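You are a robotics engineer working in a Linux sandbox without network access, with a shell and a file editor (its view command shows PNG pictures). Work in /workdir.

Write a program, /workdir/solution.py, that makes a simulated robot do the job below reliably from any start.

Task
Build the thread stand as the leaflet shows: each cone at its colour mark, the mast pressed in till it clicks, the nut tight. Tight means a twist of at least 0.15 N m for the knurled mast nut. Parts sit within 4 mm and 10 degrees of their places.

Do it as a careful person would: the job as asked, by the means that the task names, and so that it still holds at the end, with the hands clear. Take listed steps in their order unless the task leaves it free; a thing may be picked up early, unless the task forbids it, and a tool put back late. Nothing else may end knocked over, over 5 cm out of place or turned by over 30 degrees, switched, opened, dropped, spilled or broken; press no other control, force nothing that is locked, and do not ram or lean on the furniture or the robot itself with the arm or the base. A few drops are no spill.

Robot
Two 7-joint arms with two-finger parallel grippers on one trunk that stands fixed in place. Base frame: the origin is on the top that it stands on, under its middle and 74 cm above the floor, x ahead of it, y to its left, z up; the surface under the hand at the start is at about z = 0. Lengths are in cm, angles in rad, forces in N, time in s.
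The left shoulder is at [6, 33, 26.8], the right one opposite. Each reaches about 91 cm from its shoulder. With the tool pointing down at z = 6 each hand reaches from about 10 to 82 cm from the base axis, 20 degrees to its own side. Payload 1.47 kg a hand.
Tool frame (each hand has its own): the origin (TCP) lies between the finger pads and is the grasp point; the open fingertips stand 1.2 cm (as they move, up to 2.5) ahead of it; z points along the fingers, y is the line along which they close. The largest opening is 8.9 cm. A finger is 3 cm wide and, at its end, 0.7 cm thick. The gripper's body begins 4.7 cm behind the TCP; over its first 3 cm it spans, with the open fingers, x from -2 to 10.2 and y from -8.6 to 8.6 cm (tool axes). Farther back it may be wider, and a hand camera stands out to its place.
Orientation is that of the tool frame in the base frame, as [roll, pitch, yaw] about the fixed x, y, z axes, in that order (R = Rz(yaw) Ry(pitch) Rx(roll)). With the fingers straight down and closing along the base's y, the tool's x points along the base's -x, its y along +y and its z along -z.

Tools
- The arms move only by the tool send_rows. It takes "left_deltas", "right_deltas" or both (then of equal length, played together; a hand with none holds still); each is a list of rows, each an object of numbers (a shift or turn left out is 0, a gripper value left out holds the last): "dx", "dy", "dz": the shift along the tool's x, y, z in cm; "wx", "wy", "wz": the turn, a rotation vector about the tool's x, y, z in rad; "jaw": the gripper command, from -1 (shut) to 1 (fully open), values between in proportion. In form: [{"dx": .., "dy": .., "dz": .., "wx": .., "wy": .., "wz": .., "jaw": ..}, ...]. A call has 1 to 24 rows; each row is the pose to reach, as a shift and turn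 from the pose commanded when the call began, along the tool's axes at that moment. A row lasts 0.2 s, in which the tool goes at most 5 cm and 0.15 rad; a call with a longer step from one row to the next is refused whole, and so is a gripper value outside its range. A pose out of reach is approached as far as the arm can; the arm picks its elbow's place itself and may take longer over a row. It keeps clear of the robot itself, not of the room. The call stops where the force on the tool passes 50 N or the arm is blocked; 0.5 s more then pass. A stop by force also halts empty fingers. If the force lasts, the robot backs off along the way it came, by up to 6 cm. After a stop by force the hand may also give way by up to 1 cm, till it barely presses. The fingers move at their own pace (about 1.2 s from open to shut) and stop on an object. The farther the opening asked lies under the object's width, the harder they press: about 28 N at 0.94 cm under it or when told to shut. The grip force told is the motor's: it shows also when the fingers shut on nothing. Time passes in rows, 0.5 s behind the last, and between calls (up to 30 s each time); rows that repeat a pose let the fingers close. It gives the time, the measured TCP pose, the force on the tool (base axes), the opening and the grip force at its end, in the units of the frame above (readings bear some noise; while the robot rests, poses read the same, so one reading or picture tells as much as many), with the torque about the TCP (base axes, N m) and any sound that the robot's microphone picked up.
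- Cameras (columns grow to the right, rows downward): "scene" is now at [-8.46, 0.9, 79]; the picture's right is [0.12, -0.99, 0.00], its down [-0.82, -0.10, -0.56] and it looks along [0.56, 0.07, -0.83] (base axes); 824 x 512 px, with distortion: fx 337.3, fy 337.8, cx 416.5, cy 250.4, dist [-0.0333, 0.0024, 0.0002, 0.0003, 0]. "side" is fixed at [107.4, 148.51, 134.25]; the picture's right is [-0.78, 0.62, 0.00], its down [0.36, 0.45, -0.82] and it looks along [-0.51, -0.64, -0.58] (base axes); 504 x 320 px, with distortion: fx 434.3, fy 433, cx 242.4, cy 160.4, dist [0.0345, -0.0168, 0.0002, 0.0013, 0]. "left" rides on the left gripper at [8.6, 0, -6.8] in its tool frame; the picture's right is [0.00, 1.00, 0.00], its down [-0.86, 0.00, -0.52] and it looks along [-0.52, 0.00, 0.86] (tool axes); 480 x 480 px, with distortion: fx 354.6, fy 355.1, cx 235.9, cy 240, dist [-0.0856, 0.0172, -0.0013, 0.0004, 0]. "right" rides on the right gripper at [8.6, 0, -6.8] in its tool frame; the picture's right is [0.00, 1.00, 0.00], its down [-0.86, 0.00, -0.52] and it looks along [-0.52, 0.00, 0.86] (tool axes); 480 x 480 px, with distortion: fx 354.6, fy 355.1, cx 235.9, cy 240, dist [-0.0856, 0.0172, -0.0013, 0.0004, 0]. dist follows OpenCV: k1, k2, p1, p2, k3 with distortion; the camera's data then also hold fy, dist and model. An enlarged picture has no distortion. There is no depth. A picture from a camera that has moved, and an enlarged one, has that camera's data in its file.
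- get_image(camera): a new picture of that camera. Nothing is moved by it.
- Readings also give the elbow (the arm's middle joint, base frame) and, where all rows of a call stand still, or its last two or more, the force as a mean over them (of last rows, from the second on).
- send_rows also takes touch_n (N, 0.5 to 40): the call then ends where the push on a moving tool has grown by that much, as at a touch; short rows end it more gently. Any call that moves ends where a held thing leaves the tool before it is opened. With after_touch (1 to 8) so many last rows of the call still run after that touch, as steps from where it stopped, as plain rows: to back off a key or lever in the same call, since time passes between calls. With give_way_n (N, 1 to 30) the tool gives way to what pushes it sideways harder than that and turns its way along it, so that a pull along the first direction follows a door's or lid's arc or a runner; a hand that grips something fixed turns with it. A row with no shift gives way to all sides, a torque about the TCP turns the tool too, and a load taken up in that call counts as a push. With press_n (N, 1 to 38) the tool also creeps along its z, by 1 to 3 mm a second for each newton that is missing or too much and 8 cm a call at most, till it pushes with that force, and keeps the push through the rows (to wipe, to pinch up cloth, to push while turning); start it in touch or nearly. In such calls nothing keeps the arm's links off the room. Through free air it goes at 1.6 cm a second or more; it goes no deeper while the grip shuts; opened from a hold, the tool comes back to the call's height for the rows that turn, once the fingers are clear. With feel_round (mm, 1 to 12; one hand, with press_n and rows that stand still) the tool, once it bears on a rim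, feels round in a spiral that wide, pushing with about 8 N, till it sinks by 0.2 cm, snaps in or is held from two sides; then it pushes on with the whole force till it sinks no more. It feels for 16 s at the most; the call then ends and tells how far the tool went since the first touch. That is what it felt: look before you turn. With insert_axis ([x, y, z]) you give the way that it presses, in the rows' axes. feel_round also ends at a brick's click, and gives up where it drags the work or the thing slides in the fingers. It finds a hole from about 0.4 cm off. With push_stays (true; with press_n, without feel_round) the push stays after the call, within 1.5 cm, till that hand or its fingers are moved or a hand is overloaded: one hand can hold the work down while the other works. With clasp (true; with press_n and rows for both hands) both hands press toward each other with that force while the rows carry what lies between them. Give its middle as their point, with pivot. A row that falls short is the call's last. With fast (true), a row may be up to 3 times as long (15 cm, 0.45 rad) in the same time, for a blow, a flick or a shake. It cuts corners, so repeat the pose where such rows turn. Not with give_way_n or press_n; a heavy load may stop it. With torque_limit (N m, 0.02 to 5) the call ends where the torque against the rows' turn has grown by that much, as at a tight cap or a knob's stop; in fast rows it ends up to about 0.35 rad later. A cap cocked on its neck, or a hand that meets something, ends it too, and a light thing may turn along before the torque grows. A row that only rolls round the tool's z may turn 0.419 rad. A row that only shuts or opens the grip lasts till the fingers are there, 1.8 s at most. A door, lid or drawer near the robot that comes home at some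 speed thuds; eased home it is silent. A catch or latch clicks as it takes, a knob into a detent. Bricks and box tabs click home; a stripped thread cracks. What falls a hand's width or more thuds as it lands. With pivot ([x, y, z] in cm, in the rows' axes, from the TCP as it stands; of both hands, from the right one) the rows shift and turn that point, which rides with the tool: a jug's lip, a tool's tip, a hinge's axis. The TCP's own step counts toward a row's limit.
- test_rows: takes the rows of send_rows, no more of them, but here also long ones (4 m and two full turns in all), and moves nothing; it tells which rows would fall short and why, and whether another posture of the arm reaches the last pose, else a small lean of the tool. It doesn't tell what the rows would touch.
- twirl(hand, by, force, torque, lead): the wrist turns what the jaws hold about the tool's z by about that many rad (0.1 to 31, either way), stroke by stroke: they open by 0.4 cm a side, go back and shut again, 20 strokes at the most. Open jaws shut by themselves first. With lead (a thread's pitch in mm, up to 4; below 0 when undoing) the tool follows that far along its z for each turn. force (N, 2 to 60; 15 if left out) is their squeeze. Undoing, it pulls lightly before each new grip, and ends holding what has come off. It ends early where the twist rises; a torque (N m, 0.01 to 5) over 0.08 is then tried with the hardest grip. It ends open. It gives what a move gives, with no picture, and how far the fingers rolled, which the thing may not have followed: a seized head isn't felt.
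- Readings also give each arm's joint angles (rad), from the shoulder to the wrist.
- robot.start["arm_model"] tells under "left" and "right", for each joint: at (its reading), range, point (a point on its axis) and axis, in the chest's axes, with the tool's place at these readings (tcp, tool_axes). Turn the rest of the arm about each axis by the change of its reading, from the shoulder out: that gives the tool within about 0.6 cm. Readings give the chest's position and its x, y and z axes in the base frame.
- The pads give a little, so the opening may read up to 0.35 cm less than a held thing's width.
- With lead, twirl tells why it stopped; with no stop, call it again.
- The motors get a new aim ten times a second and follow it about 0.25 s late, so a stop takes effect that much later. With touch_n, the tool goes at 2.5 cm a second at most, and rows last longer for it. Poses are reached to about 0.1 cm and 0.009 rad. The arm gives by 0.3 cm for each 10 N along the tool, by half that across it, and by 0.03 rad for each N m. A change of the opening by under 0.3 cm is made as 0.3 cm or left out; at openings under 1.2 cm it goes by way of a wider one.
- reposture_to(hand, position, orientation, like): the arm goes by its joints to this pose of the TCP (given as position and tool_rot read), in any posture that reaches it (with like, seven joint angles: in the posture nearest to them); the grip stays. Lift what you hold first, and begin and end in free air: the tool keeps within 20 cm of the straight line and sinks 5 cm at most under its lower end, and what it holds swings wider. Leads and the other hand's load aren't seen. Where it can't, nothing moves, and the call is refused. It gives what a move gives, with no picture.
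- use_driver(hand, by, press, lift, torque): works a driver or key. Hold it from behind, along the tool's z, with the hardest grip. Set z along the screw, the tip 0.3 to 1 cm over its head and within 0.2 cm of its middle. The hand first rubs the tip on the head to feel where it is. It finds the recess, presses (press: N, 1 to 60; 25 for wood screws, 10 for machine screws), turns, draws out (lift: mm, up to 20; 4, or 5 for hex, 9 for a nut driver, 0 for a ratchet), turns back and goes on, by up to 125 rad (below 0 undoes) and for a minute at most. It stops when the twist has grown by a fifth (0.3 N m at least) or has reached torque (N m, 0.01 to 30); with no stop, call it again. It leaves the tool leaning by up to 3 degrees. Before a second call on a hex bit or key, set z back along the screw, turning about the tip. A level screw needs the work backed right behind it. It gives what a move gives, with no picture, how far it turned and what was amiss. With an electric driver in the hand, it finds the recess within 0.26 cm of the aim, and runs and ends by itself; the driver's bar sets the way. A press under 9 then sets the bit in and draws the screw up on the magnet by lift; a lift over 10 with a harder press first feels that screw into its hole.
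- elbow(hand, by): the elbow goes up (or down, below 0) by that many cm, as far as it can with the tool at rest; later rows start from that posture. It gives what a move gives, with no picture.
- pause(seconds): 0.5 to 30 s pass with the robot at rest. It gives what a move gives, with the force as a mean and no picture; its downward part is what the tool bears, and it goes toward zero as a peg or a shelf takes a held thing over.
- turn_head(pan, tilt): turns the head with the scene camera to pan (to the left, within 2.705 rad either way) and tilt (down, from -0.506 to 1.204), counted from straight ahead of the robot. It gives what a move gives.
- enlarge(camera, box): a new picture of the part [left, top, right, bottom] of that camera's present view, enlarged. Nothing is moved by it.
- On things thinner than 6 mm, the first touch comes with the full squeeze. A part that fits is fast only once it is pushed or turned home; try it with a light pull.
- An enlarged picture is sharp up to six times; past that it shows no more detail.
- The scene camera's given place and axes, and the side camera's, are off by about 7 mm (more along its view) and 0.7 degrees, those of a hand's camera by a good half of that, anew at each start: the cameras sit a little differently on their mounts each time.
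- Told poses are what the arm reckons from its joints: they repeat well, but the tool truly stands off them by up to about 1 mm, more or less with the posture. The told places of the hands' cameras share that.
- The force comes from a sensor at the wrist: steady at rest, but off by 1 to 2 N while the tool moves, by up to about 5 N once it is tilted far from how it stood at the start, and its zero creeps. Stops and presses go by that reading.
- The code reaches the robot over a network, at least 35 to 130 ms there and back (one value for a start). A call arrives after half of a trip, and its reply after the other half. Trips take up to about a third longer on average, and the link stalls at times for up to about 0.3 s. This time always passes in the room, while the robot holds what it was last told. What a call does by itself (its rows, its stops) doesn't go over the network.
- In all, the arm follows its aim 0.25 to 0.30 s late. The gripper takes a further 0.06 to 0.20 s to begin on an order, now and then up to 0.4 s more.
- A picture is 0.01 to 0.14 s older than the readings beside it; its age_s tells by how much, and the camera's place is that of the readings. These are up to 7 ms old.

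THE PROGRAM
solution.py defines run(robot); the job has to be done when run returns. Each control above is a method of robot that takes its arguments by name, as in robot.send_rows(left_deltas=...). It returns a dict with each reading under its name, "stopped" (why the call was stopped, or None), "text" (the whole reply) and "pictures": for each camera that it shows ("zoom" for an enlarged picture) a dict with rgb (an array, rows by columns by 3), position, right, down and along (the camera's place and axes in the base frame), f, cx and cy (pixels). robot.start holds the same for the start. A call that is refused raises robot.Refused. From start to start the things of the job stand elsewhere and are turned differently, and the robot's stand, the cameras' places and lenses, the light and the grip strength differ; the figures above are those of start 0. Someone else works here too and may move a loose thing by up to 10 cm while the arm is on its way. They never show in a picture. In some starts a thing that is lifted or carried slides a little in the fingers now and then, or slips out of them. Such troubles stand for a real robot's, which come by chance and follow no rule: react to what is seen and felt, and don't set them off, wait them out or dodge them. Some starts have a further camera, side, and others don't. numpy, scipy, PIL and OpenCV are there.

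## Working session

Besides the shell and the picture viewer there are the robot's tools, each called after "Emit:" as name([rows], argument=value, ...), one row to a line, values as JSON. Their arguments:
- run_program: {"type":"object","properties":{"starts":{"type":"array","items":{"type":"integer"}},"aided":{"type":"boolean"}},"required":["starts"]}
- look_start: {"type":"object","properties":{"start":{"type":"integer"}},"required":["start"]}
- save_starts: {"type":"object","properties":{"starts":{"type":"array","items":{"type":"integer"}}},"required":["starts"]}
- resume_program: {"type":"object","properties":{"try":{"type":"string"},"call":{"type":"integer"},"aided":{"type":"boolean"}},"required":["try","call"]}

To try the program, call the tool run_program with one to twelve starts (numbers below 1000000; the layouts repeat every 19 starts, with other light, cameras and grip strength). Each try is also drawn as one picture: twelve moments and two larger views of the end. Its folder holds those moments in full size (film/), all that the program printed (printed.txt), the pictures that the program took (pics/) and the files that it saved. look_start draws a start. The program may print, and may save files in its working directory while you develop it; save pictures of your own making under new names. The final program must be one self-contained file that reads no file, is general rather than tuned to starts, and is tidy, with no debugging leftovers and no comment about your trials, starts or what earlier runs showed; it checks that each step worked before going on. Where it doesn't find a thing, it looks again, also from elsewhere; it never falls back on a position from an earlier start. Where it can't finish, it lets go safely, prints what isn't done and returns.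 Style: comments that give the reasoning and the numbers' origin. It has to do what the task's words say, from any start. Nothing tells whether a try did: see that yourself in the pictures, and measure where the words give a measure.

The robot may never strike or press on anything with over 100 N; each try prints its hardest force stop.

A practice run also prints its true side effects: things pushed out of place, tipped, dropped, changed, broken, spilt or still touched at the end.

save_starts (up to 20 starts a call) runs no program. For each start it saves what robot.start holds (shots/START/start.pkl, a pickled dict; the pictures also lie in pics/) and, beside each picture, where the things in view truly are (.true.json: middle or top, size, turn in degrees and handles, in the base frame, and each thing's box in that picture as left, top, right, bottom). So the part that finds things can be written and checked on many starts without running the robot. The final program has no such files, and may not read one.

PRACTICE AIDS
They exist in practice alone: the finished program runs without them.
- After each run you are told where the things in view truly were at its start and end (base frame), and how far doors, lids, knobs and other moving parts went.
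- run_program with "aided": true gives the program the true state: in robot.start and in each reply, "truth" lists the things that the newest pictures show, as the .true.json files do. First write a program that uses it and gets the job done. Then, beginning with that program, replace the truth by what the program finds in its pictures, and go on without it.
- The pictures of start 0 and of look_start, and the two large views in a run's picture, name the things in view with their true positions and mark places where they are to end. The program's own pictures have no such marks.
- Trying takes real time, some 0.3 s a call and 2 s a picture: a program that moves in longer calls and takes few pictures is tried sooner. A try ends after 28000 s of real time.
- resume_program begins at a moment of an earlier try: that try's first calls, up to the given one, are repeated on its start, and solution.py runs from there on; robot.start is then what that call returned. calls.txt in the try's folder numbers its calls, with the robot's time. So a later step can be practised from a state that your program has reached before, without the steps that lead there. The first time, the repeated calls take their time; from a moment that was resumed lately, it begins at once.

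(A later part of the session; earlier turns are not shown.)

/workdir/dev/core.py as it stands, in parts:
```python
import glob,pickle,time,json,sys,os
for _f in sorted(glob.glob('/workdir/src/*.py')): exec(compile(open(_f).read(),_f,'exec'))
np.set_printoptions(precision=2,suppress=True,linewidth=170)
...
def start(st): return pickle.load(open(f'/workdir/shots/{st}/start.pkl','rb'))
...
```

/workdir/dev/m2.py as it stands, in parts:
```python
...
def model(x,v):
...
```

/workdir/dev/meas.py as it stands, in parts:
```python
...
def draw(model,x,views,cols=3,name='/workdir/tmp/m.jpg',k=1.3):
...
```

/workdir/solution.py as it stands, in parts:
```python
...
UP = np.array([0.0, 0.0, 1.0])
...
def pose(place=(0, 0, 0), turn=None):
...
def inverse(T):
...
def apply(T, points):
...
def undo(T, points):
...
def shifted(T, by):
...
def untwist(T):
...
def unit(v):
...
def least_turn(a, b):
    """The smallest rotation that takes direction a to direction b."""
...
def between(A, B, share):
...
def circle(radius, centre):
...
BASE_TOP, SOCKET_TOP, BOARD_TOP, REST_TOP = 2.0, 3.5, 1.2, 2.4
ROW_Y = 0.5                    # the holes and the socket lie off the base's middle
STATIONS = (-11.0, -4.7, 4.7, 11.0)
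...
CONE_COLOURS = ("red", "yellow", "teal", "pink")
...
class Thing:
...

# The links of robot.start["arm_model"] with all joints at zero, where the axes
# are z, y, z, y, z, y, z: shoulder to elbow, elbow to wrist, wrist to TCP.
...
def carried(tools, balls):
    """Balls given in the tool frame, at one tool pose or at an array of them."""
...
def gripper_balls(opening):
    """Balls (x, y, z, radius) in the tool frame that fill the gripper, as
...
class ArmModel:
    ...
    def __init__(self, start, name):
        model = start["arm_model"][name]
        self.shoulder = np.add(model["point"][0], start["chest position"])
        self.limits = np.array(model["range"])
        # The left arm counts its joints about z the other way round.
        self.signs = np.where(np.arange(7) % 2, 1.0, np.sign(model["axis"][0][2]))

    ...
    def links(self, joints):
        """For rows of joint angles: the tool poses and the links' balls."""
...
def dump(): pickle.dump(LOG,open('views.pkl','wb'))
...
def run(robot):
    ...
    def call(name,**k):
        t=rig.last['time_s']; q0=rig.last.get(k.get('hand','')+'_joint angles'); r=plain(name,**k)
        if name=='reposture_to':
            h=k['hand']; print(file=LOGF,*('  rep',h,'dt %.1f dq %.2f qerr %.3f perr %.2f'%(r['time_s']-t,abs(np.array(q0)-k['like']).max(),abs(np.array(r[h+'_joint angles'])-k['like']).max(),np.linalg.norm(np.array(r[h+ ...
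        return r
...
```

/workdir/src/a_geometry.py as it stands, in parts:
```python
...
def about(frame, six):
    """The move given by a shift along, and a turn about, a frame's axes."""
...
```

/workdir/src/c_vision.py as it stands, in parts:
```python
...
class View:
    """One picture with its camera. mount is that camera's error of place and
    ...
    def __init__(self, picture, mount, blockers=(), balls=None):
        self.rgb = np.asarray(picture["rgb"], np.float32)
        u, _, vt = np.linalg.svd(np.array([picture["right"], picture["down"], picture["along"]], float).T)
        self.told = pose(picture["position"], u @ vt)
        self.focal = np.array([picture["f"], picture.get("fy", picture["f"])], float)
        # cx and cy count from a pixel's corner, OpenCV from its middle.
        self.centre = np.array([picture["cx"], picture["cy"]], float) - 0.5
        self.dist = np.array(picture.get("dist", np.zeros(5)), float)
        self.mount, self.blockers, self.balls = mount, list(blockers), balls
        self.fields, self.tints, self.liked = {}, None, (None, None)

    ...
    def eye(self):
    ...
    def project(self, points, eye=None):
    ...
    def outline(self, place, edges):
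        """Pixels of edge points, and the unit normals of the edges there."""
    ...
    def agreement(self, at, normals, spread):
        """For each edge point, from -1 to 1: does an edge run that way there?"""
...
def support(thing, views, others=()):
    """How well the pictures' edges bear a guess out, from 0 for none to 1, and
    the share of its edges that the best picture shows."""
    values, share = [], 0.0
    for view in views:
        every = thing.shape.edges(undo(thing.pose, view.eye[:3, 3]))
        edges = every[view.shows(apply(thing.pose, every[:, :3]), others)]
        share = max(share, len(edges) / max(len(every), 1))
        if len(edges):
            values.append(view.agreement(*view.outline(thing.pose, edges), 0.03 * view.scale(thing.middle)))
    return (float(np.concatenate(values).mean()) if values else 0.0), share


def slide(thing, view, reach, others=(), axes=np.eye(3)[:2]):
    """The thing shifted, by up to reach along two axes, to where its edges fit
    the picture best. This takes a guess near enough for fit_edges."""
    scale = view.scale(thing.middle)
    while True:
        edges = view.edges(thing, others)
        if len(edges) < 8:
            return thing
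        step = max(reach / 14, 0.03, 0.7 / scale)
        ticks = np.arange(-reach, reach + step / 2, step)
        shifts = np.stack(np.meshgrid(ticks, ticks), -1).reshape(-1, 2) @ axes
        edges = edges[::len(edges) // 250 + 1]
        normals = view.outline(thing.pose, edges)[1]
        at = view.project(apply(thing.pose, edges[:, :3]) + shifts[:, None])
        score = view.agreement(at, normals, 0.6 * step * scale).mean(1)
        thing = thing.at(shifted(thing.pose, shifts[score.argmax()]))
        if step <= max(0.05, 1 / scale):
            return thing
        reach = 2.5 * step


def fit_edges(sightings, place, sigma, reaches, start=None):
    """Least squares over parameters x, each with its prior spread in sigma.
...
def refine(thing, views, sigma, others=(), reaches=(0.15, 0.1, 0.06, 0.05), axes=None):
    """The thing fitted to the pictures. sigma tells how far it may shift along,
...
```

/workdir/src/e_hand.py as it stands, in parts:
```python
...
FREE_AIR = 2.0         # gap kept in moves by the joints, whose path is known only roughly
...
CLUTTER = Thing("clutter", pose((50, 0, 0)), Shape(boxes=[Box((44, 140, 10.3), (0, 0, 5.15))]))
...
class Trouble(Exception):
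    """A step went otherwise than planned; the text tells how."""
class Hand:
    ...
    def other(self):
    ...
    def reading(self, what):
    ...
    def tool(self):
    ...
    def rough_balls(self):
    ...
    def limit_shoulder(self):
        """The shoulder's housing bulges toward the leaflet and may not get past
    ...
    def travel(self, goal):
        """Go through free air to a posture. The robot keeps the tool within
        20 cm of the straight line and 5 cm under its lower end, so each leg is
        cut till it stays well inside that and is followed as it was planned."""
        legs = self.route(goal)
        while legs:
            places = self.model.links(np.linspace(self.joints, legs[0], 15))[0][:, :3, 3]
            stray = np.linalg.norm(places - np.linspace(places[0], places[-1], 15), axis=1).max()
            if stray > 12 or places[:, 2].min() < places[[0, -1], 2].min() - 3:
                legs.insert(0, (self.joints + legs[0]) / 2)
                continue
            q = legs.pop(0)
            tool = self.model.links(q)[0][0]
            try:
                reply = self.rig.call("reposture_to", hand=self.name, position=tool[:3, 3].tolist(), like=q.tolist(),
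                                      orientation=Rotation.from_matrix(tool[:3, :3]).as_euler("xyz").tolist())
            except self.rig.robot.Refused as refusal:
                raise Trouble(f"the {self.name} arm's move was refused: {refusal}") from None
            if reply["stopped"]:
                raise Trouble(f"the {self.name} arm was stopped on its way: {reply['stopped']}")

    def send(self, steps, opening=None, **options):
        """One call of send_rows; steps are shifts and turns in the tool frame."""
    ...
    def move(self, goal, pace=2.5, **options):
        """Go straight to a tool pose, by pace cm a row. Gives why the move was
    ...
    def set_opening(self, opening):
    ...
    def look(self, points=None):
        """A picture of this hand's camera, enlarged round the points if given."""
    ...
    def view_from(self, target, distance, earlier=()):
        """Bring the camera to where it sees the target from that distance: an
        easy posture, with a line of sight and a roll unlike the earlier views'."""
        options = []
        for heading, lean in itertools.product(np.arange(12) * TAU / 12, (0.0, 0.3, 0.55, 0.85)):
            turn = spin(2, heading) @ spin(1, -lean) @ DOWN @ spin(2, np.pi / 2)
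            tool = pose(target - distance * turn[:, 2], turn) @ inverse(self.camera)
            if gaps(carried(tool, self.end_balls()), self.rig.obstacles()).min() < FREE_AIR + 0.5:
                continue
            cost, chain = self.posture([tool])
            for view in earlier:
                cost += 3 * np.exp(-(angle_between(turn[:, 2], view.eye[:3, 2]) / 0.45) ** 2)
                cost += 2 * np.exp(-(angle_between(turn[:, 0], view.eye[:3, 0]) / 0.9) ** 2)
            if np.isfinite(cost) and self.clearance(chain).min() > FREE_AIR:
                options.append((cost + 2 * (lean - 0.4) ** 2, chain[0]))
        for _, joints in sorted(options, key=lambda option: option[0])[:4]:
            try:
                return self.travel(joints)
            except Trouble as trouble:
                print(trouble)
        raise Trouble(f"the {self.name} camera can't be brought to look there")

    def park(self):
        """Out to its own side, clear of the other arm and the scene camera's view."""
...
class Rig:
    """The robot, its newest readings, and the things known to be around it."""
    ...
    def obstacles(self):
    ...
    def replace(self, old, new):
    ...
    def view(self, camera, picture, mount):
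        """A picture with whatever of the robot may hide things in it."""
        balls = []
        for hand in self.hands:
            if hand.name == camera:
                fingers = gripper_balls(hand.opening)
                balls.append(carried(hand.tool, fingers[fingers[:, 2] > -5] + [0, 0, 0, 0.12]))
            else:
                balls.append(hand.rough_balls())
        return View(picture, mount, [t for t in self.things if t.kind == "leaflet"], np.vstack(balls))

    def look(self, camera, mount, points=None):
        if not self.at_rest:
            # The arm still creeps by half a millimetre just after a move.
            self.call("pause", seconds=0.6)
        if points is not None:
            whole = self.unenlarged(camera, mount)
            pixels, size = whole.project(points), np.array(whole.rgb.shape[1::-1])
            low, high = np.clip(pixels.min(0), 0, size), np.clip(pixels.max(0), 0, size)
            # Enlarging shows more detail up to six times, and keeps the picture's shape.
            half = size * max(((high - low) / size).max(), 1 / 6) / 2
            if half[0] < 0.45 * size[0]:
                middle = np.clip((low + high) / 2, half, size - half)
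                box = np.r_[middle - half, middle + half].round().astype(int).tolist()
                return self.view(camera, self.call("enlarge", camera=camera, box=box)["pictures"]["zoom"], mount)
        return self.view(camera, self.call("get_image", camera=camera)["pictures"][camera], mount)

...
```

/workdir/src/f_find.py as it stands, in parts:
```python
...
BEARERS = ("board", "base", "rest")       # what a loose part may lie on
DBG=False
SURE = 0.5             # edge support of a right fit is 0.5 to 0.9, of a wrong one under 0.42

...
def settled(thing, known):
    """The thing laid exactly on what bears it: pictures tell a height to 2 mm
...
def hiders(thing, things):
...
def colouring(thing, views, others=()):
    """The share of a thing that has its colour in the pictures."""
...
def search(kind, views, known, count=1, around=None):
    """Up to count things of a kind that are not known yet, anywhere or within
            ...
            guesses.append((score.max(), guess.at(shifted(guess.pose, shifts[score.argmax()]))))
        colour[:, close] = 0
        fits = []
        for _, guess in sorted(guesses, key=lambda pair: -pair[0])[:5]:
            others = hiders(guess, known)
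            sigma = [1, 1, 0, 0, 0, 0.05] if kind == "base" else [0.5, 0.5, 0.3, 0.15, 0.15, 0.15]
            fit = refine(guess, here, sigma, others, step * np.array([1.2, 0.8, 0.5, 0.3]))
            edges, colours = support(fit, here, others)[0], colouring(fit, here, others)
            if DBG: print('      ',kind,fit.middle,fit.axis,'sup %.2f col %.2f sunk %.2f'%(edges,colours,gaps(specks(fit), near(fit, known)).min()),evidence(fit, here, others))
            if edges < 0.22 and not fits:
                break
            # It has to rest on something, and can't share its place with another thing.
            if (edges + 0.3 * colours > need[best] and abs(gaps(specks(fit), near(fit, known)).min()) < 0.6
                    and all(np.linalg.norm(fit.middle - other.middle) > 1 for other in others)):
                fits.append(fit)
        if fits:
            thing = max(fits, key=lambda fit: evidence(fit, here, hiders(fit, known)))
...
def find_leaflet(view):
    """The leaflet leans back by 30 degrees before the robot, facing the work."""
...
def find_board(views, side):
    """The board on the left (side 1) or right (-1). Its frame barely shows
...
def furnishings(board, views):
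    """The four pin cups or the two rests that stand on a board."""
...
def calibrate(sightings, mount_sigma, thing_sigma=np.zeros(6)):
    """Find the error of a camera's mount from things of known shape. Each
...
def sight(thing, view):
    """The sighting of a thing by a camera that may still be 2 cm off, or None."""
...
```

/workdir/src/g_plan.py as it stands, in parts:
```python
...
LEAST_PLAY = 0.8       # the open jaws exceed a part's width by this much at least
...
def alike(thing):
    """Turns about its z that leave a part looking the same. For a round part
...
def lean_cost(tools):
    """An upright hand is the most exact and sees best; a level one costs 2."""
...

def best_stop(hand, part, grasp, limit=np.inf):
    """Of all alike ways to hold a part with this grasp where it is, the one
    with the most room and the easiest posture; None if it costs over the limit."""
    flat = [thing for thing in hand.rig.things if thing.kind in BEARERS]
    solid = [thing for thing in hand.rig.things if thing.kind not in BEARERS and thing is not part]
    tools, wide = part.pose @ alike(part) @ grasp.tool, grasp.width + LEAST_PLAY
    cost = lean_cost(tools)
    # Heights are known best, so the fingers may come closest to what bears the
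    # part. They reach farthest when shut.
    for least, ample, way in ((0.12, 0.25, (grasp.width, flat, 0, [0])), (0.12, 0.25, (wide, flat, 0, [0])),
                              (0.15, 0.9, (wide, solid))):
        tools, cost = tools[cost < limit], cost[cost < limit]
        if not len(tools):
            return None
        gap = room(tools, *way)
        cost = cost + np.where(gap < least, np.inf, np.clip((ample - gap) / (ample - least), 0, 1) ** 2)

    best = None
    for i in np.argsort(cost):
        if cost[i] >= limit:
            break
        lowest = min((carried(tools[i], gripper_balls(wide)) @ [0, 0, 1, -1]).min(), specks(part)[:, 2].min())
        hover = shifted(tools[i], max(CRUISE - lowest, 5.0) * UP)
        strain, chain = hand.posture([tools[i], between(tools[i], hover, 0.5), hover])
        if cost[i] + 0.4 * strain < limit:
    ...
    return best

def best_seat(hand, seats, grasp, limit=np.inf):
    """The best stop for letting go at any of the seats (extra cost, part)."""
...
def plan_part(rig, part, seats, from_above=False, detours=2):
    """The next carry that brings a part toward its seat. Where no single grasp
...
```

```bash
cd /workdir; python3 - <<'E'
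import re
def sub(f,a,b):
    s=open(f).read(); assert s.count(a)==1,(f,a,s.count(a)); open(f,'w').write(s.replace(a,b))
sub('src/f_find.py',"DBG=False\n","")
s=open('src/f_find.py').read(); s=re.sub(r"            if DBG:.*\n","",s); open('src/f_find.py','w').write(s)
sub('src/e_hand.py','''        balls = []
        for hand in self.hands:
            if hand.name == camera:
                fingers = gripper_balls(hand.opening)
                balls.append(carried(hand.tool, fingers[fingers[:, 2] > -5] + [0, 0, 0, 0.12]))
            else:
                balls.append(hand.rough_balls())
        return View(picture, mount, [t for t in self.things if t.kind == "leaflet"], np.vstack(balls))
''','''        view, balls = View(picture, mount, [t for t in self.things if t.kind == "leaflet"]), []
        for hand in self.hands:
            gripper = gripper_balls(hand.opening) + [0, 0, 0, 0.12]
            if hand.name == camera:
                balls.append(carried(hand.tool, gripper[gripper[:, 2] > -5]))
                # The hand is steered by the tool's readings, so its camera is placed by them too.
                view.told[:3, 3] = hand.tool[:3, 3] - view.told[:3, :3] @ inverse(hand.camera)[:3, 3]
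            else:
                balls += [carried(hand.tool, gripper), hand.model.links(hand.joints)[1][0]]
        view.balls = np.vstack(balls)
        return view
''')
sub('src/e_hand.py',"self.rig.obstacles()).min() < FREE_AIR + 0.5","self.rig.obstacles() + [CLUTTER]).min() < FREE_AIR + 0.2")
sub('src/c_vision.py','''def slide(thing, view, reach, others=(), axes=np.eye(3)[:2]):
    """The thing shifted, by up to reach along two axes, to where its edges fit
    the picture best. This takes a guess near enough for fit_edges."""
    scale = view.scale(thing.middle)
    while True:
        edges = view.edges(thing, others)
        if len(edges) < 8:
            return thing
        step = max(reach / 14, 0.03, 0.7 / scale)
        ticks = np.arange(-reach, reach + step / 2, step)
        shifts = np.stack(np.meshgrid(ticks, ticks), -1).reshape(-1, 2) @ axes
        edges = edges[::len(edges) // 250 + 1]
        normals = view.outline(thing.pose, edges)[1]
        at = view.project(apply(thing.pose, edges[:, :3]) + shifts[:, None])
        score = view.agreement(at, normals, 0.6 * step * scale).mean(1)
        thing = thing.at(shifted(thing.pose, shifts[score.argmax()]))
        if step <= max(0.05, 1 / scale):
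            return thing
        reach = 2.5 * step
''','''def best_shift(sightings, reach, axes=np.eye(3)[:2]):
    """The common shift, by up to reach along two axes, that lays the things'
    edges best on the pictures, and how well they agree then. sightings are
    (view, thing, others). This takes a guess near enough for fit_edges."""
    total, scale = np.zeros(3), sightings[0][0].scale(sightings[0][1].middle)
    while True:
        step = max(reach / 14, 0.03, 0.7 / scale)
        ticks = np.arange(-reach, reach + step / 2, step)
        shifts = total + np.stack(np.meshgrid(ticks, ticks), -1).reshape(-1, 2) @ axes
        agreed = []
        for view, thing, others in sightings:
            edges = view.edges(thing.at(shifted(thing.pose, total)), others)
            if len(edges) >= 8:
                edges = edges[::len(edges) // 250 + 1]
                at = view.project(apply(thing.pose, edges[:, :3]) + shifts[:, None])
                spread = 0.6 * step * view.scale(thing.middle)
                agreed.append(view.agreement(at, view.outline(thing.pose, edges)[1], spread))
        if not agreed:
            return total, 0.0
        score = np.hstack(agreed).mean(1)
        total, reach = shifts[score.argmax()], 2.5 * step
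        if step <= max(0.05, 1 / scale):
            return total, score.max()


def slide(thing, view, reach, others=()):
    """The thing shifted over the table to where it fits the picture best."""
    return thing.at(shifted(thing.pose, best_shift([(view, thing, others)], reach)[0]))
''')
sub('src/g_plan.py','''    cost = lean_cost(tools)
    # Heights''','''    cost = lean_cost(tools)
    if steady:
        cost = cost + Rotation.from_matrix(hand.tool[:3, :3].T @ tools[:, :3, :3]).magnitude()
    else:
        # With the hand's camera on the far side, the fingers leave the scene
        # camera a free view, and the two see the part from opposite sides.
        cost = cost + 0.25 * (1 - tools[:, :3, 0] @ unit(part.middle * [1, 1, 0]))
    # Heights''')
sub('src/g_plan.py','''def best_stop(hand, part, grasp, limit=np.inf):
    """Of all alike ways to hold a part with this grasp where it is, the one
    with the most room and the easiest posture; None if it costs over the limit."""''','''def best_stop(hand, part, grasp, limit=np.inf, steady=False):
    """Of all alike ways to hold a part with this grasp where it is, the one
    with the most room and the easiest posture, or if steady, with little turn
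    from how the hand stands; None if it costs over the limit."""''')
E
cat > src/h_track.py <<'E'


# ---------------------------------------------------------------------------
# Keeping track of where things are.
# ---------------------------------------------------------------------------

PARTS = {**dict.fromkeys(CONE_COLOURS, 1), "saucer": 4, "holder": 4, "guide": 1, "mast": 1, "nut": 1, "pin": 4}
# The stated errors of the cameras' places (cm) and axes (rad).
HAND_MOUNT, SCENE_MOUNT = np.repeat([0.4, 0.008], 3), np.array([0.7, 0.7, 1.0, 0.012, 0.012, 0.012])


def corners(centre, half):
    return centre + np.array(list(itertools.product((-1, 1), repeat=3))) * half


def overview(rig):
    """The table in three enlarged pictures, with both arms out of the way."""
    for hand in rig.hands:
        hand.park()
    return [rig.look("scene", rig.scene_mount, corners((48.5, y, 4), (21.5, 28, 4))) for y in (40, 0, -40)]


def close_ups(hand, targets, half=None):
    """Pictures of a hand's camera from several sides; targets are (place, distance)."""
    hand.other.park()
    views = []
    for target, distance in targets:
        try:
            hand.view_from(np.array(target, float), distance, views)
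        except Trouble as trouble:
            print(trouble)
        else:
            views.append(hand.look(None if half is None else corners(target, half)))
    return views


def survey(rig):
    """Find the leaflet, the base, the boards and the parts, and on the way
    calibrate all three cameras on the base. Gives the base."""
    leaflet = find_leaflet(rig.view("scene", rig.robot.start["pictures"]["scene"], rig.scene_mount))
    rig.things = [leaflet]
    for hand in rig.hands:
        hand.limit_shoulder()
    wide = overview(rig)
    seeming = search("base", wide, [])[0]
    base = seeming.at(shifted(seeming.pose, -seeming.pose[2, 3] * UP))
    calibrate([(view, base, seeming.pose) for view in wide if support(base, [view])[1] > 0.3], SCENE_MOUNT)
    places, boards, close = [], [], []
    for hand, side in zip(rig.hands, (1, -1)):
        rough = find_board(wide, side)
        views = close_ups(hand, [(rough.middle + (ahead, 0, 1), distance) for ahead, distance in ((0, 38), (-5, 32), (5, 32))])
        sightings = [sight(base, view) for view in close_ups(hand, [(base.middle, d) for d in (35, 26, 35, 26, 30)], (11, 11, 0))]
        places.append(calibrate([s for s in sightings if s], HAND_MOUNT, [1.5, 1.5, 0, 0.002, 0.002, 0.05]) @ base.pose)
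        boards.append((find_board(views, side), rough.pose))
        close += views
    pairs = [(base.at(between(*places, 0.5)), base.pose)] + boards
    calibrate([(view, thing, seems) for view in wide for thing, seems in pairs if support(thing, [view])[1] > 0.3], SCENE_MOUNT)
    views = wide + close
    rig.things += [thing for thing, _ in pairs]
    for board, _ in boards:
        rig.things += furnishings(board, views)
    for cup in [thing for thing in rig.things if thing.kind == "cup"]:
        rig.things.append(refine(Thing("pin", cup.pose), views, [0.1, 0.1, 0, 0.02, 0.02, 0], [cup]))
    for kind, count in PARTS.items():
        if kind != "pin":
            rig.things += [settled(thing, rig.things) for thing in search(kind, views, rig.things, count)]
    return pairs[0][0]


def spot(part, view, things):
    """The part fitted anew to one picture from near by, or None if it isn't
    about where it was. What bears it gives the depth that one picture lacks."""
    others = hiders(part, things)
    seen = refine(slide(part, view, 0.8, others), [view], [0.3, 0.3, 0.05, 0.04, 0.04, 0.1], others, (0.2, 0.12, 0.08))
    seen = refine(settled(seen, things), [view], [0.3, 0.3, 0, 0, 0, 0.1], others, (0.08, 0.05))
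    edges, colours = support(seen, [view], others)[0], colouring(seen, [view], others)
    note("spot", part.kind, seen.middle, seen.middle - part.middle, "sup %.2f col %.2f" % (edges, colours), draw=([view], [seen], others))  #DEV
    return seen if edges + 0.3 * colours > SURE else None


def gauge(hand, stand, target, entry):
    """Measure how the held part sits in the fingers and where the stand is,
    with the lean of the pin or mast (target) that the part goes on. The hand's
    camera and the scene camera see both from two sides at once, so the errors
    of the arm and of the cameras' places drop out of the distance between them."""
    rig, load, base = hand.rig, hand.load, stand[0]
    points = np.vstack([apply(load.pose, load.shape.hull), corners(entry, 2.5)])
    if target is not base:
        points = np.vstack([points, apply(target.pose, target.shape.hull)])
    views = [hand.look(points), rig.look("scene", rig.scene_mount, points)]
    things = [load, base] + [target] * (target is not base)
    others = [[t for t in hiders(thing, rig.things + [load])] for thing in things]
    grip = hand.tool @ pose((0, 0, 1.2))

    def moves(x):
        whole = about(base.pose, x[6:12])
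        return about(grip, x[:6]), whole, whole @ about(target.pose, np.r_[0, 0, 0, x[12:14], 0])

    def place(x, k):
        which, thing = divmod(k, len(things))
        return shifted(eyes[which], -which * x[14:]), moves(x)[thing] @ things[thing].pose

    x, eyes = np.zeros(17), [view.eye for view in views]
    x[6:9] = best_shift([(views[0], base, others[1])], 0.6)[0] @ base.pose[:3, :3]
    x[14:] = best_shift([(views[1], thing.at(move @ thing.pose), hidden) for thing, move, hidden in zip(things, moves(x), others)],
                        0.5, eyes[1][:3, :2].T)[0]
    sigma = np.r_[0.15, 0.08, 0.15, 0.02, 0.04, 0.01, 0.3, 0.3, 0.08, 0, 0, 0.01, 0.03, 0.03, 0.3, 0.3, 0.3]
    x = fit_edges([(view, thing, hidden) for view in views for thing, hidden in zip(things, others)], place, sigma,
                  (0.25, 0.15, 0.1, 0.06, 0.05), x)
    slip, whole, lean = moves(x)
    hand.held.pose = inverse(hand.tool) @ slip @ load.pose
    load.pose = slip @ load.pose
    for thing in stand:
        thing.pose = (lean if thing is target and thing is not base else whole) @ thing.pose
    views[1].told = shifted(views[1].told, -x[14:])
    found = [[support(thing, [view], hidden) for thing, hidden in zip(things, others)] for view in views]
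    note("gauge load", x[:3] * 10, np.degrees(x[3:6]), "base", x[6:9] * 10, "%.2f" % np.degrees(x[11]), "lean", np.degrees(x[12:14]), "scene", x[14:] * 10, "sup", np.ravel(found), draw=(views, things, [t for t in stand if t not in things]))  #DEV
    return found
E
cat > src/i_job.py <<'E'


# ---------------------------------------------------------------------------
# The job.
# ---------------------------------------------------------------------------

# A step puts a part at a place in the base's frame, on what an earlier step fitted or on the base.
Step = namedtuple("Step", "kind place on")
PIN_FOOT, MAST_FOOT = 0.6, 1.0
STEPS = [Step("pin", (x, ROW_Y, PIN_FOOT), None) for x in STATIONS] \
    + [Step(kind, (x, ROW_Y, z), i) for kind, z in (("saucer", BASE_TOP), ("holder", BASE_TOP + 0.25)) for i, x in enumerate(STATIONS)] \
    + [Step(kind, (x, ROW_Y, BASE_TOP + 0.25), i) for i, (kind, x) in enumerate(zip(CONE_COLOURS, STATIONS))] \
    + [Step("mast", (0, ROW_Y, MAST_FOOT), None), Step("guide", (0, ROW_Y, MAST_FOOT + 16.5), 16),
       Step("nut", (0, ROW_Y, MAST_FOOT + 17.5), 16)]


class Job:
    def __init__(self, robot):
        self.rig = Rig(robot)
        self.stand = []          # the base, then the parts fitted so far

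    def loose(self, kind):
        return [thing for thing in self.rig.things if thing.kind == kind and thing not in self.stand]

    def seats(self, step):
        seat = Thing(step.kind, self.stand[0].pose @ pose(step.place))
        shortfalls = ((0, 0), (0.4, 0.15), (0.8, 0.3), (1.3, 0.6)) if step.kind in ("saucer", "holder") else ((0, 0),)
        return [(cost, seat.at(shifted(seat.pose, short * UP))) for short, cost in shortfalls]

    def take(self, plan):
        rig, hand, part, grasp, stop = self.rig, plan.hand, plan.pick.part, plan.grasp, plan.pick
        hand.other.park()
        hand.set_opening(grasp.width + LEAST_PLAY)
        hand.travel(stop.joints)
        seen = spot(part, hand.look(corners(part.middle, 1.0) if 0 else np.vstack([corners(p, 1.5) for p in apply(part.pose, part.shape.hull)])), rig.things)
        if seen is None:
            raise Trouble("not there")
        part.pose = seen.pose
        stop = best_stop(hand, part, grasp, steady=True)
        hand.move(stop.hover)
        stopped = hand.move(stop.tool, 0.5, touch_n=6)
        if stopped:
            raise Trouble(stopped)
        hand.set_opening(max(grasp.width - 0.6, 0))
        note("grip", hand.opening, "for", grasp.width, "off", 10 * (hand.tool[:3, 3] - stop.tool[:3, 3]))  #DEV
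        hand.held = part.at(inverse(hand.tool) @ part.pose)
        rig.things.remove(part)
        hand.move(shifted(hand.tool, 2 * UP), 0.4)
        hand.move(shifted(hand.tool, (stop.hover[2, 3] - hand.tool[2, 3]) * UP), 1.5)

    def tool_for(self, hand, place):
        """The tool pose that brings the held part to a pose, or to a like one."""
        load = hand.load
        if load.shape.boxes:
            turn = max((place @ alike(load))[:, :3, :3], key=lambda turn: turn[:, 0] @ load.pose[:3, 0])
        else:
            turn = least_turn(load.axis, place[:3, 2]) @ load.pose[:3, :3]
        return pose(place[:3, 3], turn) @ inverse(hand.held.pose)

    def let_go(self, hand, hover):
        part = hand.load
        hand.set_opening(hand.opening + LEAST_PLAY + 0.2)
        hand.held = None
        self.rig.things.append(part)
        hand.move(shifted(hand.tool, 2 * UP), 0.5)
        hand.move(shifted(hand.tool, (hover[2, 3] - hand.tool[2, 3]) * UP), 1.5)
        return part

    def fetch(self, step):
        rig = self.rig
        while True:
            seats = self.seats(step)
            plan = plan_part(rig, self.loose(step.kind)[0], seats, step.kind == "nut")
            note("plan", step.kind, plan.hand.name, "cost %.1f" % plan.cost, "direct" if plan.seats is seats else "detour", untwist(plan.grasp.tool))  #DEV
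            self.take(plan)
            hand = plan.hand
            stop = best_seat(hand, plan.seats, plan.grasp._replace(tool=inverse(hand.held.pose)))
            hand.travel(stop.joints)
            if plan.seats is seats:
                return hand, stop
            hand.move(shifted(stop.tool, 0.6 * UP), 0.5, touch_n=5)
            hand.move(shifted(stop.tool, -0.2 * UP), 0.08, touch_n=2)
            self.let_go(hand, stop.hover)
E
cat > dev/x_dev.py <<'E'
import pickle, time, base64, os
np.set_printoptions(precision=2,suppress=True,linewidth=250)
LOGF=open('log.txt','w',buffering=1); CALLS=[0]; NOTES=[0]
def crop(view,things,others=(),size=480,label=''):
    k=size/max(view.rgb.shape[:2]); x0=0
    if view.rgb.shape[1]>view.rgb.shape[0]: k=size/view.rgb.shape[0]; x0=(view.rgb.shape[1]*k-size)/2
    A=np.array([[k,0,.5*k-.5-x0],[0,k,.5*k-.5]]); im=cv2.warpAffine(view.rgb[...,::-1].astype(np.uint8),A,(size,size),flags=cv2.INTER_CUBIC)
    for t in things:
        e=view.edges(t,[o for o in list(things)+list(others) if o is not t])
        for p in view.project(apply(t.pose,e[:,:3]))@A[:,:2].T+A[:,2]: cv2.circle(im,tuple((p*16).round().astype(int)),12,(255,255,0),-1,cv2.LINE_AA,4)
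    cv2.putText(im,str(label),(3,16),0,0.55,(0,0,255),2); return im
def note(*a,draw=None):
    if draw:
        NOTES[0]+=1; a+=(f'[n{NOTES[0]}]',)
        for i,v in enumerate(draw[0]): cv2.imwrite(f'n{NOTES[0]:03d}_{i}.jpg',crop(v,draw[1],draw[2],label=f'{NOTES[0]} {a[0]}'),[1,92])
    print(*a,file=LOGF)
def packed(r):
    r=dict(r); r['pictures']={c:dict(p,rgb=cv2.imencode('.png',np.asarray(p['rgb'],np.uint8))[1].tobytes()) for c,p in (r.get('pictures') or {}).items()}; return r
class Taped:
    def __init__(s,robot):
        s.robot=robot; s.start=robot.start; s.Refused=robot.Refused; s.f=open('tape.pkl','wb'); s.put('start',{},packed(robot.start))
    def put(s,*e): pickle.dump(e,s.f); s.f.flush()
    def __getattr__(s,name):
        def call(**k):
            try: r=getattr(s.robot,name)(**k)
            except s.Refused as e: s.put(name,k,str(e)); note('   REFUSED',name,e); raise
            s.put(name,k,packed(r)); CALLS[0]+=1
            if name not in ('pause','enlarge','get_image','reposture_to') or r.get('stopped') or 'eard' in r['text'] or 'ound' in r['text']:
                h=k.get('hand') or ('left' if 'left_deltas' in k else 'right'); rows=k.get(h+'_deltas',[{}]); A=np.array
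                extra=[l for l in r['text'].split('\n') if not l.startswith(('left_','right_','time_s','chest','head pan','stopped'))]
                note('   #%d %.1fs'%(CALLS[0],r['time_s']),h[0],name[:5],len(rows),A(list(rows[-1].values())[:3]),{a:b for a,b in k.items() if not a.endswith('deltas') and a not in('hand','like','position','orientation')} or '','p',A(r[h+'_position']),'F',A(r[h+'_wrist_force']),'w',r[h+'_gripper_width'],r[h+'_grip_force'],r.get('stopped') or '',*extra)
            return r
        return call
def plain(x): return x.tolist() if isinstance(x,np.ndarray) else x
def state_of(job):
    rig=job.rig; st=rig.robot.start
    return dict(start={'arm_model':st['arm_model'],'chest position':plain(st['chest position']),'pictures':{c:{k:(list(v.shape) if k=='rgb' else plain(v)) for k,v in p.items()} for c,p in st['pictures'].items()}},
        hands=[dict(mount=h.mount.tolist(),camera=h.camera.tolist(),limits=h.model.limits.tolist(),held=h.held and (h.held.kind,h.held.pose.tolist())) for h in rig.hands],scene=rig.scene_mount.tolist(),
        things=[(t.kind,t.pose.tolist()) for t in rig.things],stand=[rig.things.index(t) for t in job.stand],calls=CALLS[0],time=rig.last['time_s'])
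def checkpoint(job,name):
    job.rig.robot.put('state',name,state_of(job)); note('== checkpoint',name,'call',CALLS[0],'t',job.rig.last['time_s'],'cpu %.0f'%time.process_time())
def restored(robot,S):
    st=dict(robot.start); st.update(S['start']); st['pictures']={c:dict(p,rgb=np.zeros(p['rgb'],np.uint8)) for c,p in S['start']['pictures'].items()}; robot.start=st
    job=Job(robot); rig=job.rig; rig.scene_mount[:]=S['scene']; CALLS[0]=S['calls']; rig.at_rest=False
    for h,s in zip(rig.hands,S['hands']):
        h.mount[:]=s['mount']; h.camera=np.array(s['camera']); h.model.limits=np.array(s['limits']); h.held=s['held'] and Thing(s['held'][0],np.array(s['held'][1]))
    rig.things=[Thing(k,np.array(p)) for k,p in S['things']]; job.stand=[rig.things[i] for i in S['stand']]
    return job
def begin(robot):
    robot=Taped(robot)
    if STATE: return restored(robot,STATE)
    job=Job(robot); job.stand=[survey(job.rig)]; checkpoint(job,'0')
    note('found',*[t.kind for t in job.rig.things]); return job
E
cat > dev/build.py <<'E'
import glob,sys,pickle,re
# usage: build.py [--from RUN NAME] [dev/experiment.py ...]  -> solution.py ; no args = final build
args=sys.argv[1:]; state=None
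def tape(run):
    f=open(glob.glob(f'/workdir/runs/{int(run):03d}_*/tape.pkl')[0],'rb')
    while True:
        try: yield pickle.load(f)
        except EOFError: return
if args[:1]==['--from']:
    state=[e[2] for e in tape(args[1]) if e[:2]==('state',args[2])][-1]; print('resume at call',state['calls'],'time',state['time']); args=args[3:]
text=''.join(open(f).read() for f in sorted(glob.glob('/workdir/src/*.py')))
if args: text+=f'\n\nSTATE={state!r}\n'+''.join('\n\n'+open(f).read() for f in ['/workdir/dev/x_dev.py']+args)
else: text=re.sub(r'.*#DEV\n','',text)
open('/workdir/solution.py','w').write(text)
compile(text,'solution.py','exec')
print(text.count('\n'),'lines')
E
cat > dev/x_e1.py <<'E'
def truth_of(job,name):
    return [(t['centre'],t['tilt'],t['foot_top_z']) for t in job.rig.last.get('truth',[]) if name in t['name']]
def exact(hand,goal):
    for i in range(3):
        e=untwist(inverse(hand.tool)@goal); note('   err mm',e[:3]*10,'mrad',e[3:]*1000)
        if abs(e[:3]).max()<0.015: break
        hand.move(goal)
def run(robot):
    job=begin(robot); rig=job.rig
    for n in range(len(job.stand)-1,2):
        step=STEPS[n]; base=job.stand[0]
        hand,stop=job.fetch(step)
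        at=lambda z: job.tool_for(hand,base.pose@pose((*step.place[:2],z)))
        entry=apply(base.pose,(*step.place[:2],BASE_TOP))
        gauge(hand,job.stand,base,entry)
        hand.move(at(BASE_TOP+1.0),1.5); exact(hand,at(BASE_TOP+1.0))
        gauge(hand,job.stand,base,entry)
        hand.move(at(BASE_TOP+0.3),0.5); exact(hand,at(BASE_TOP+0.3))
        gauge(hand,job.stand,base,entry)
        hand.move(at(-0.5),0.1,touch_n=3); rig.call('pause',seconds=0.6)
        note('foot',undo(base.pose,hand.load.pose[:3,3]),hand.reading('wrist_force'))
        for f in (6,12,20):
            hand.send([np.zeros(6)]*8,press_n=f); note('foot',undo(base.pose,hand.load.pose[:3,3]),hand.reading('wrist_force'))
        hand.move(shifted(hand.tool,0.4*UP),0.2)
        gauge(hand,job.stand,base,entry)
        part=job.let_go(hand,stop.hover); job.stand.append(part)
        v=[hand.look(corners(part.middle,5)),rig.look('scene',rig.scene_mount,corners(part.middle,5))]
        seen=refine(part,v[:1],[.05,.05,.5,.03,.03,0],[base]); note('after',undo(base.pose,seen.pose[:3,3]),seen.axis,truth_of(job,'pin'),draw=(v,[seen],[base]))
        checkpoint(job,str(n+1))
E
python3 dev/build.py dev/x_e1.py
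```

```text
1683 lines
```

Emit:
run_program(starts=[0], aided=true)

```text
start 0: the program ran to its end; ended at 236 s after 141 calls; force stops 0; side effects: none; picture: runs/010_start0/film.png
truly, at the start (base frame, cm): thread stand base middle [47.2, 12.7, 1.8], turned -9.0 degrees; spool pin middle [38.5, -28.2, 5.7], turned 96.0 degrees; white cone saucer middle [62.5, -27.7, 1.8], turned 79.0 degrees; black cone holder middle [43.5, -14.5, 2.9], turned 65.0 degrees; red thread cone middle [35.7, 46.9, 5.3], turned 92.0 degrees; spool pin middle [37.8, -21.9, 5.7], turned 96.0 degrees; white cone saucer middle [58.5, -7.8, 1.8], turned 28.0 degrees; black cone holder middle [41.5, -35.0, 1.1], turned -178.0 degrees; yellow thread cone middle [36.1, 37.9, 5.3], turned 153.0 degrees; spool pin middle [37.2, -15.5, 5.7], turned 96.0 degrees; white cone saucer middle [51.4, -22.1, 1.8], turned 84.0 degrees; black cone holder middle [42.4, -25.4, 2.9], turned 68.0 degrees; teal thread cone middle [38.7, 53.4, 5.3], turned -105.0 degrees; spool pin middle [36.5, -9.1, 5.7], turned 96.0 degrees; white cone saucer middle [59.2, -18.4, 1.8], turned 33.0 degrees; black cone holder middle [30.5, -24.0, 1.1], turned -57.0 degrees
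truly, at the end (base frame, cm): thread stand base middle [47.2, 12.7, 1.8], turned -9.0 degrees; spool pin middle [36.4, 14.9, 5.3], turned 155.0 degrees; white cone saucer middle [62.5, -27.7, 1.8], turned 79.0 degrees; black cone holder middle [43.5, -14.4, 2.9], turned 65.0 degrees; red thread cone middle [35.7, 46.9, 5.3], turned 92.0 degrees; spool pin middle [42.6, 13.9, 5.3], turned 141.0 degrees; white cone saucer middle [58.5, -7.8, 1.8], turned 28.0 degrees; black cone holder middle [41.5, -35.0, 1.1], turned -178.0 degrees; yellow thread cone middle [36.1, 37.9, 5.3], turned 153.0 degrees; spool pin middle [37.2, -15.4, 5.7], turned 96.0 degrees; white cone saucer middle [51.4, -22.1, 1.8], turned 84.0 degrees; black cone holder middle [42.4, -25.4, 2.9], turned 68.0 degrees; teal thread cone middle [38.7, 53.4, 5.3], turned -105.0 degrees; spool pin middle [36.5, -9.1, 5.7], turned 96.0 degrees; white cone saucer middle [59.2, -18.4, 1.8], turned 33.0 degrees; black cone holder middle [30.5, -24.0, 1.1], turned -57.0 degrees
```

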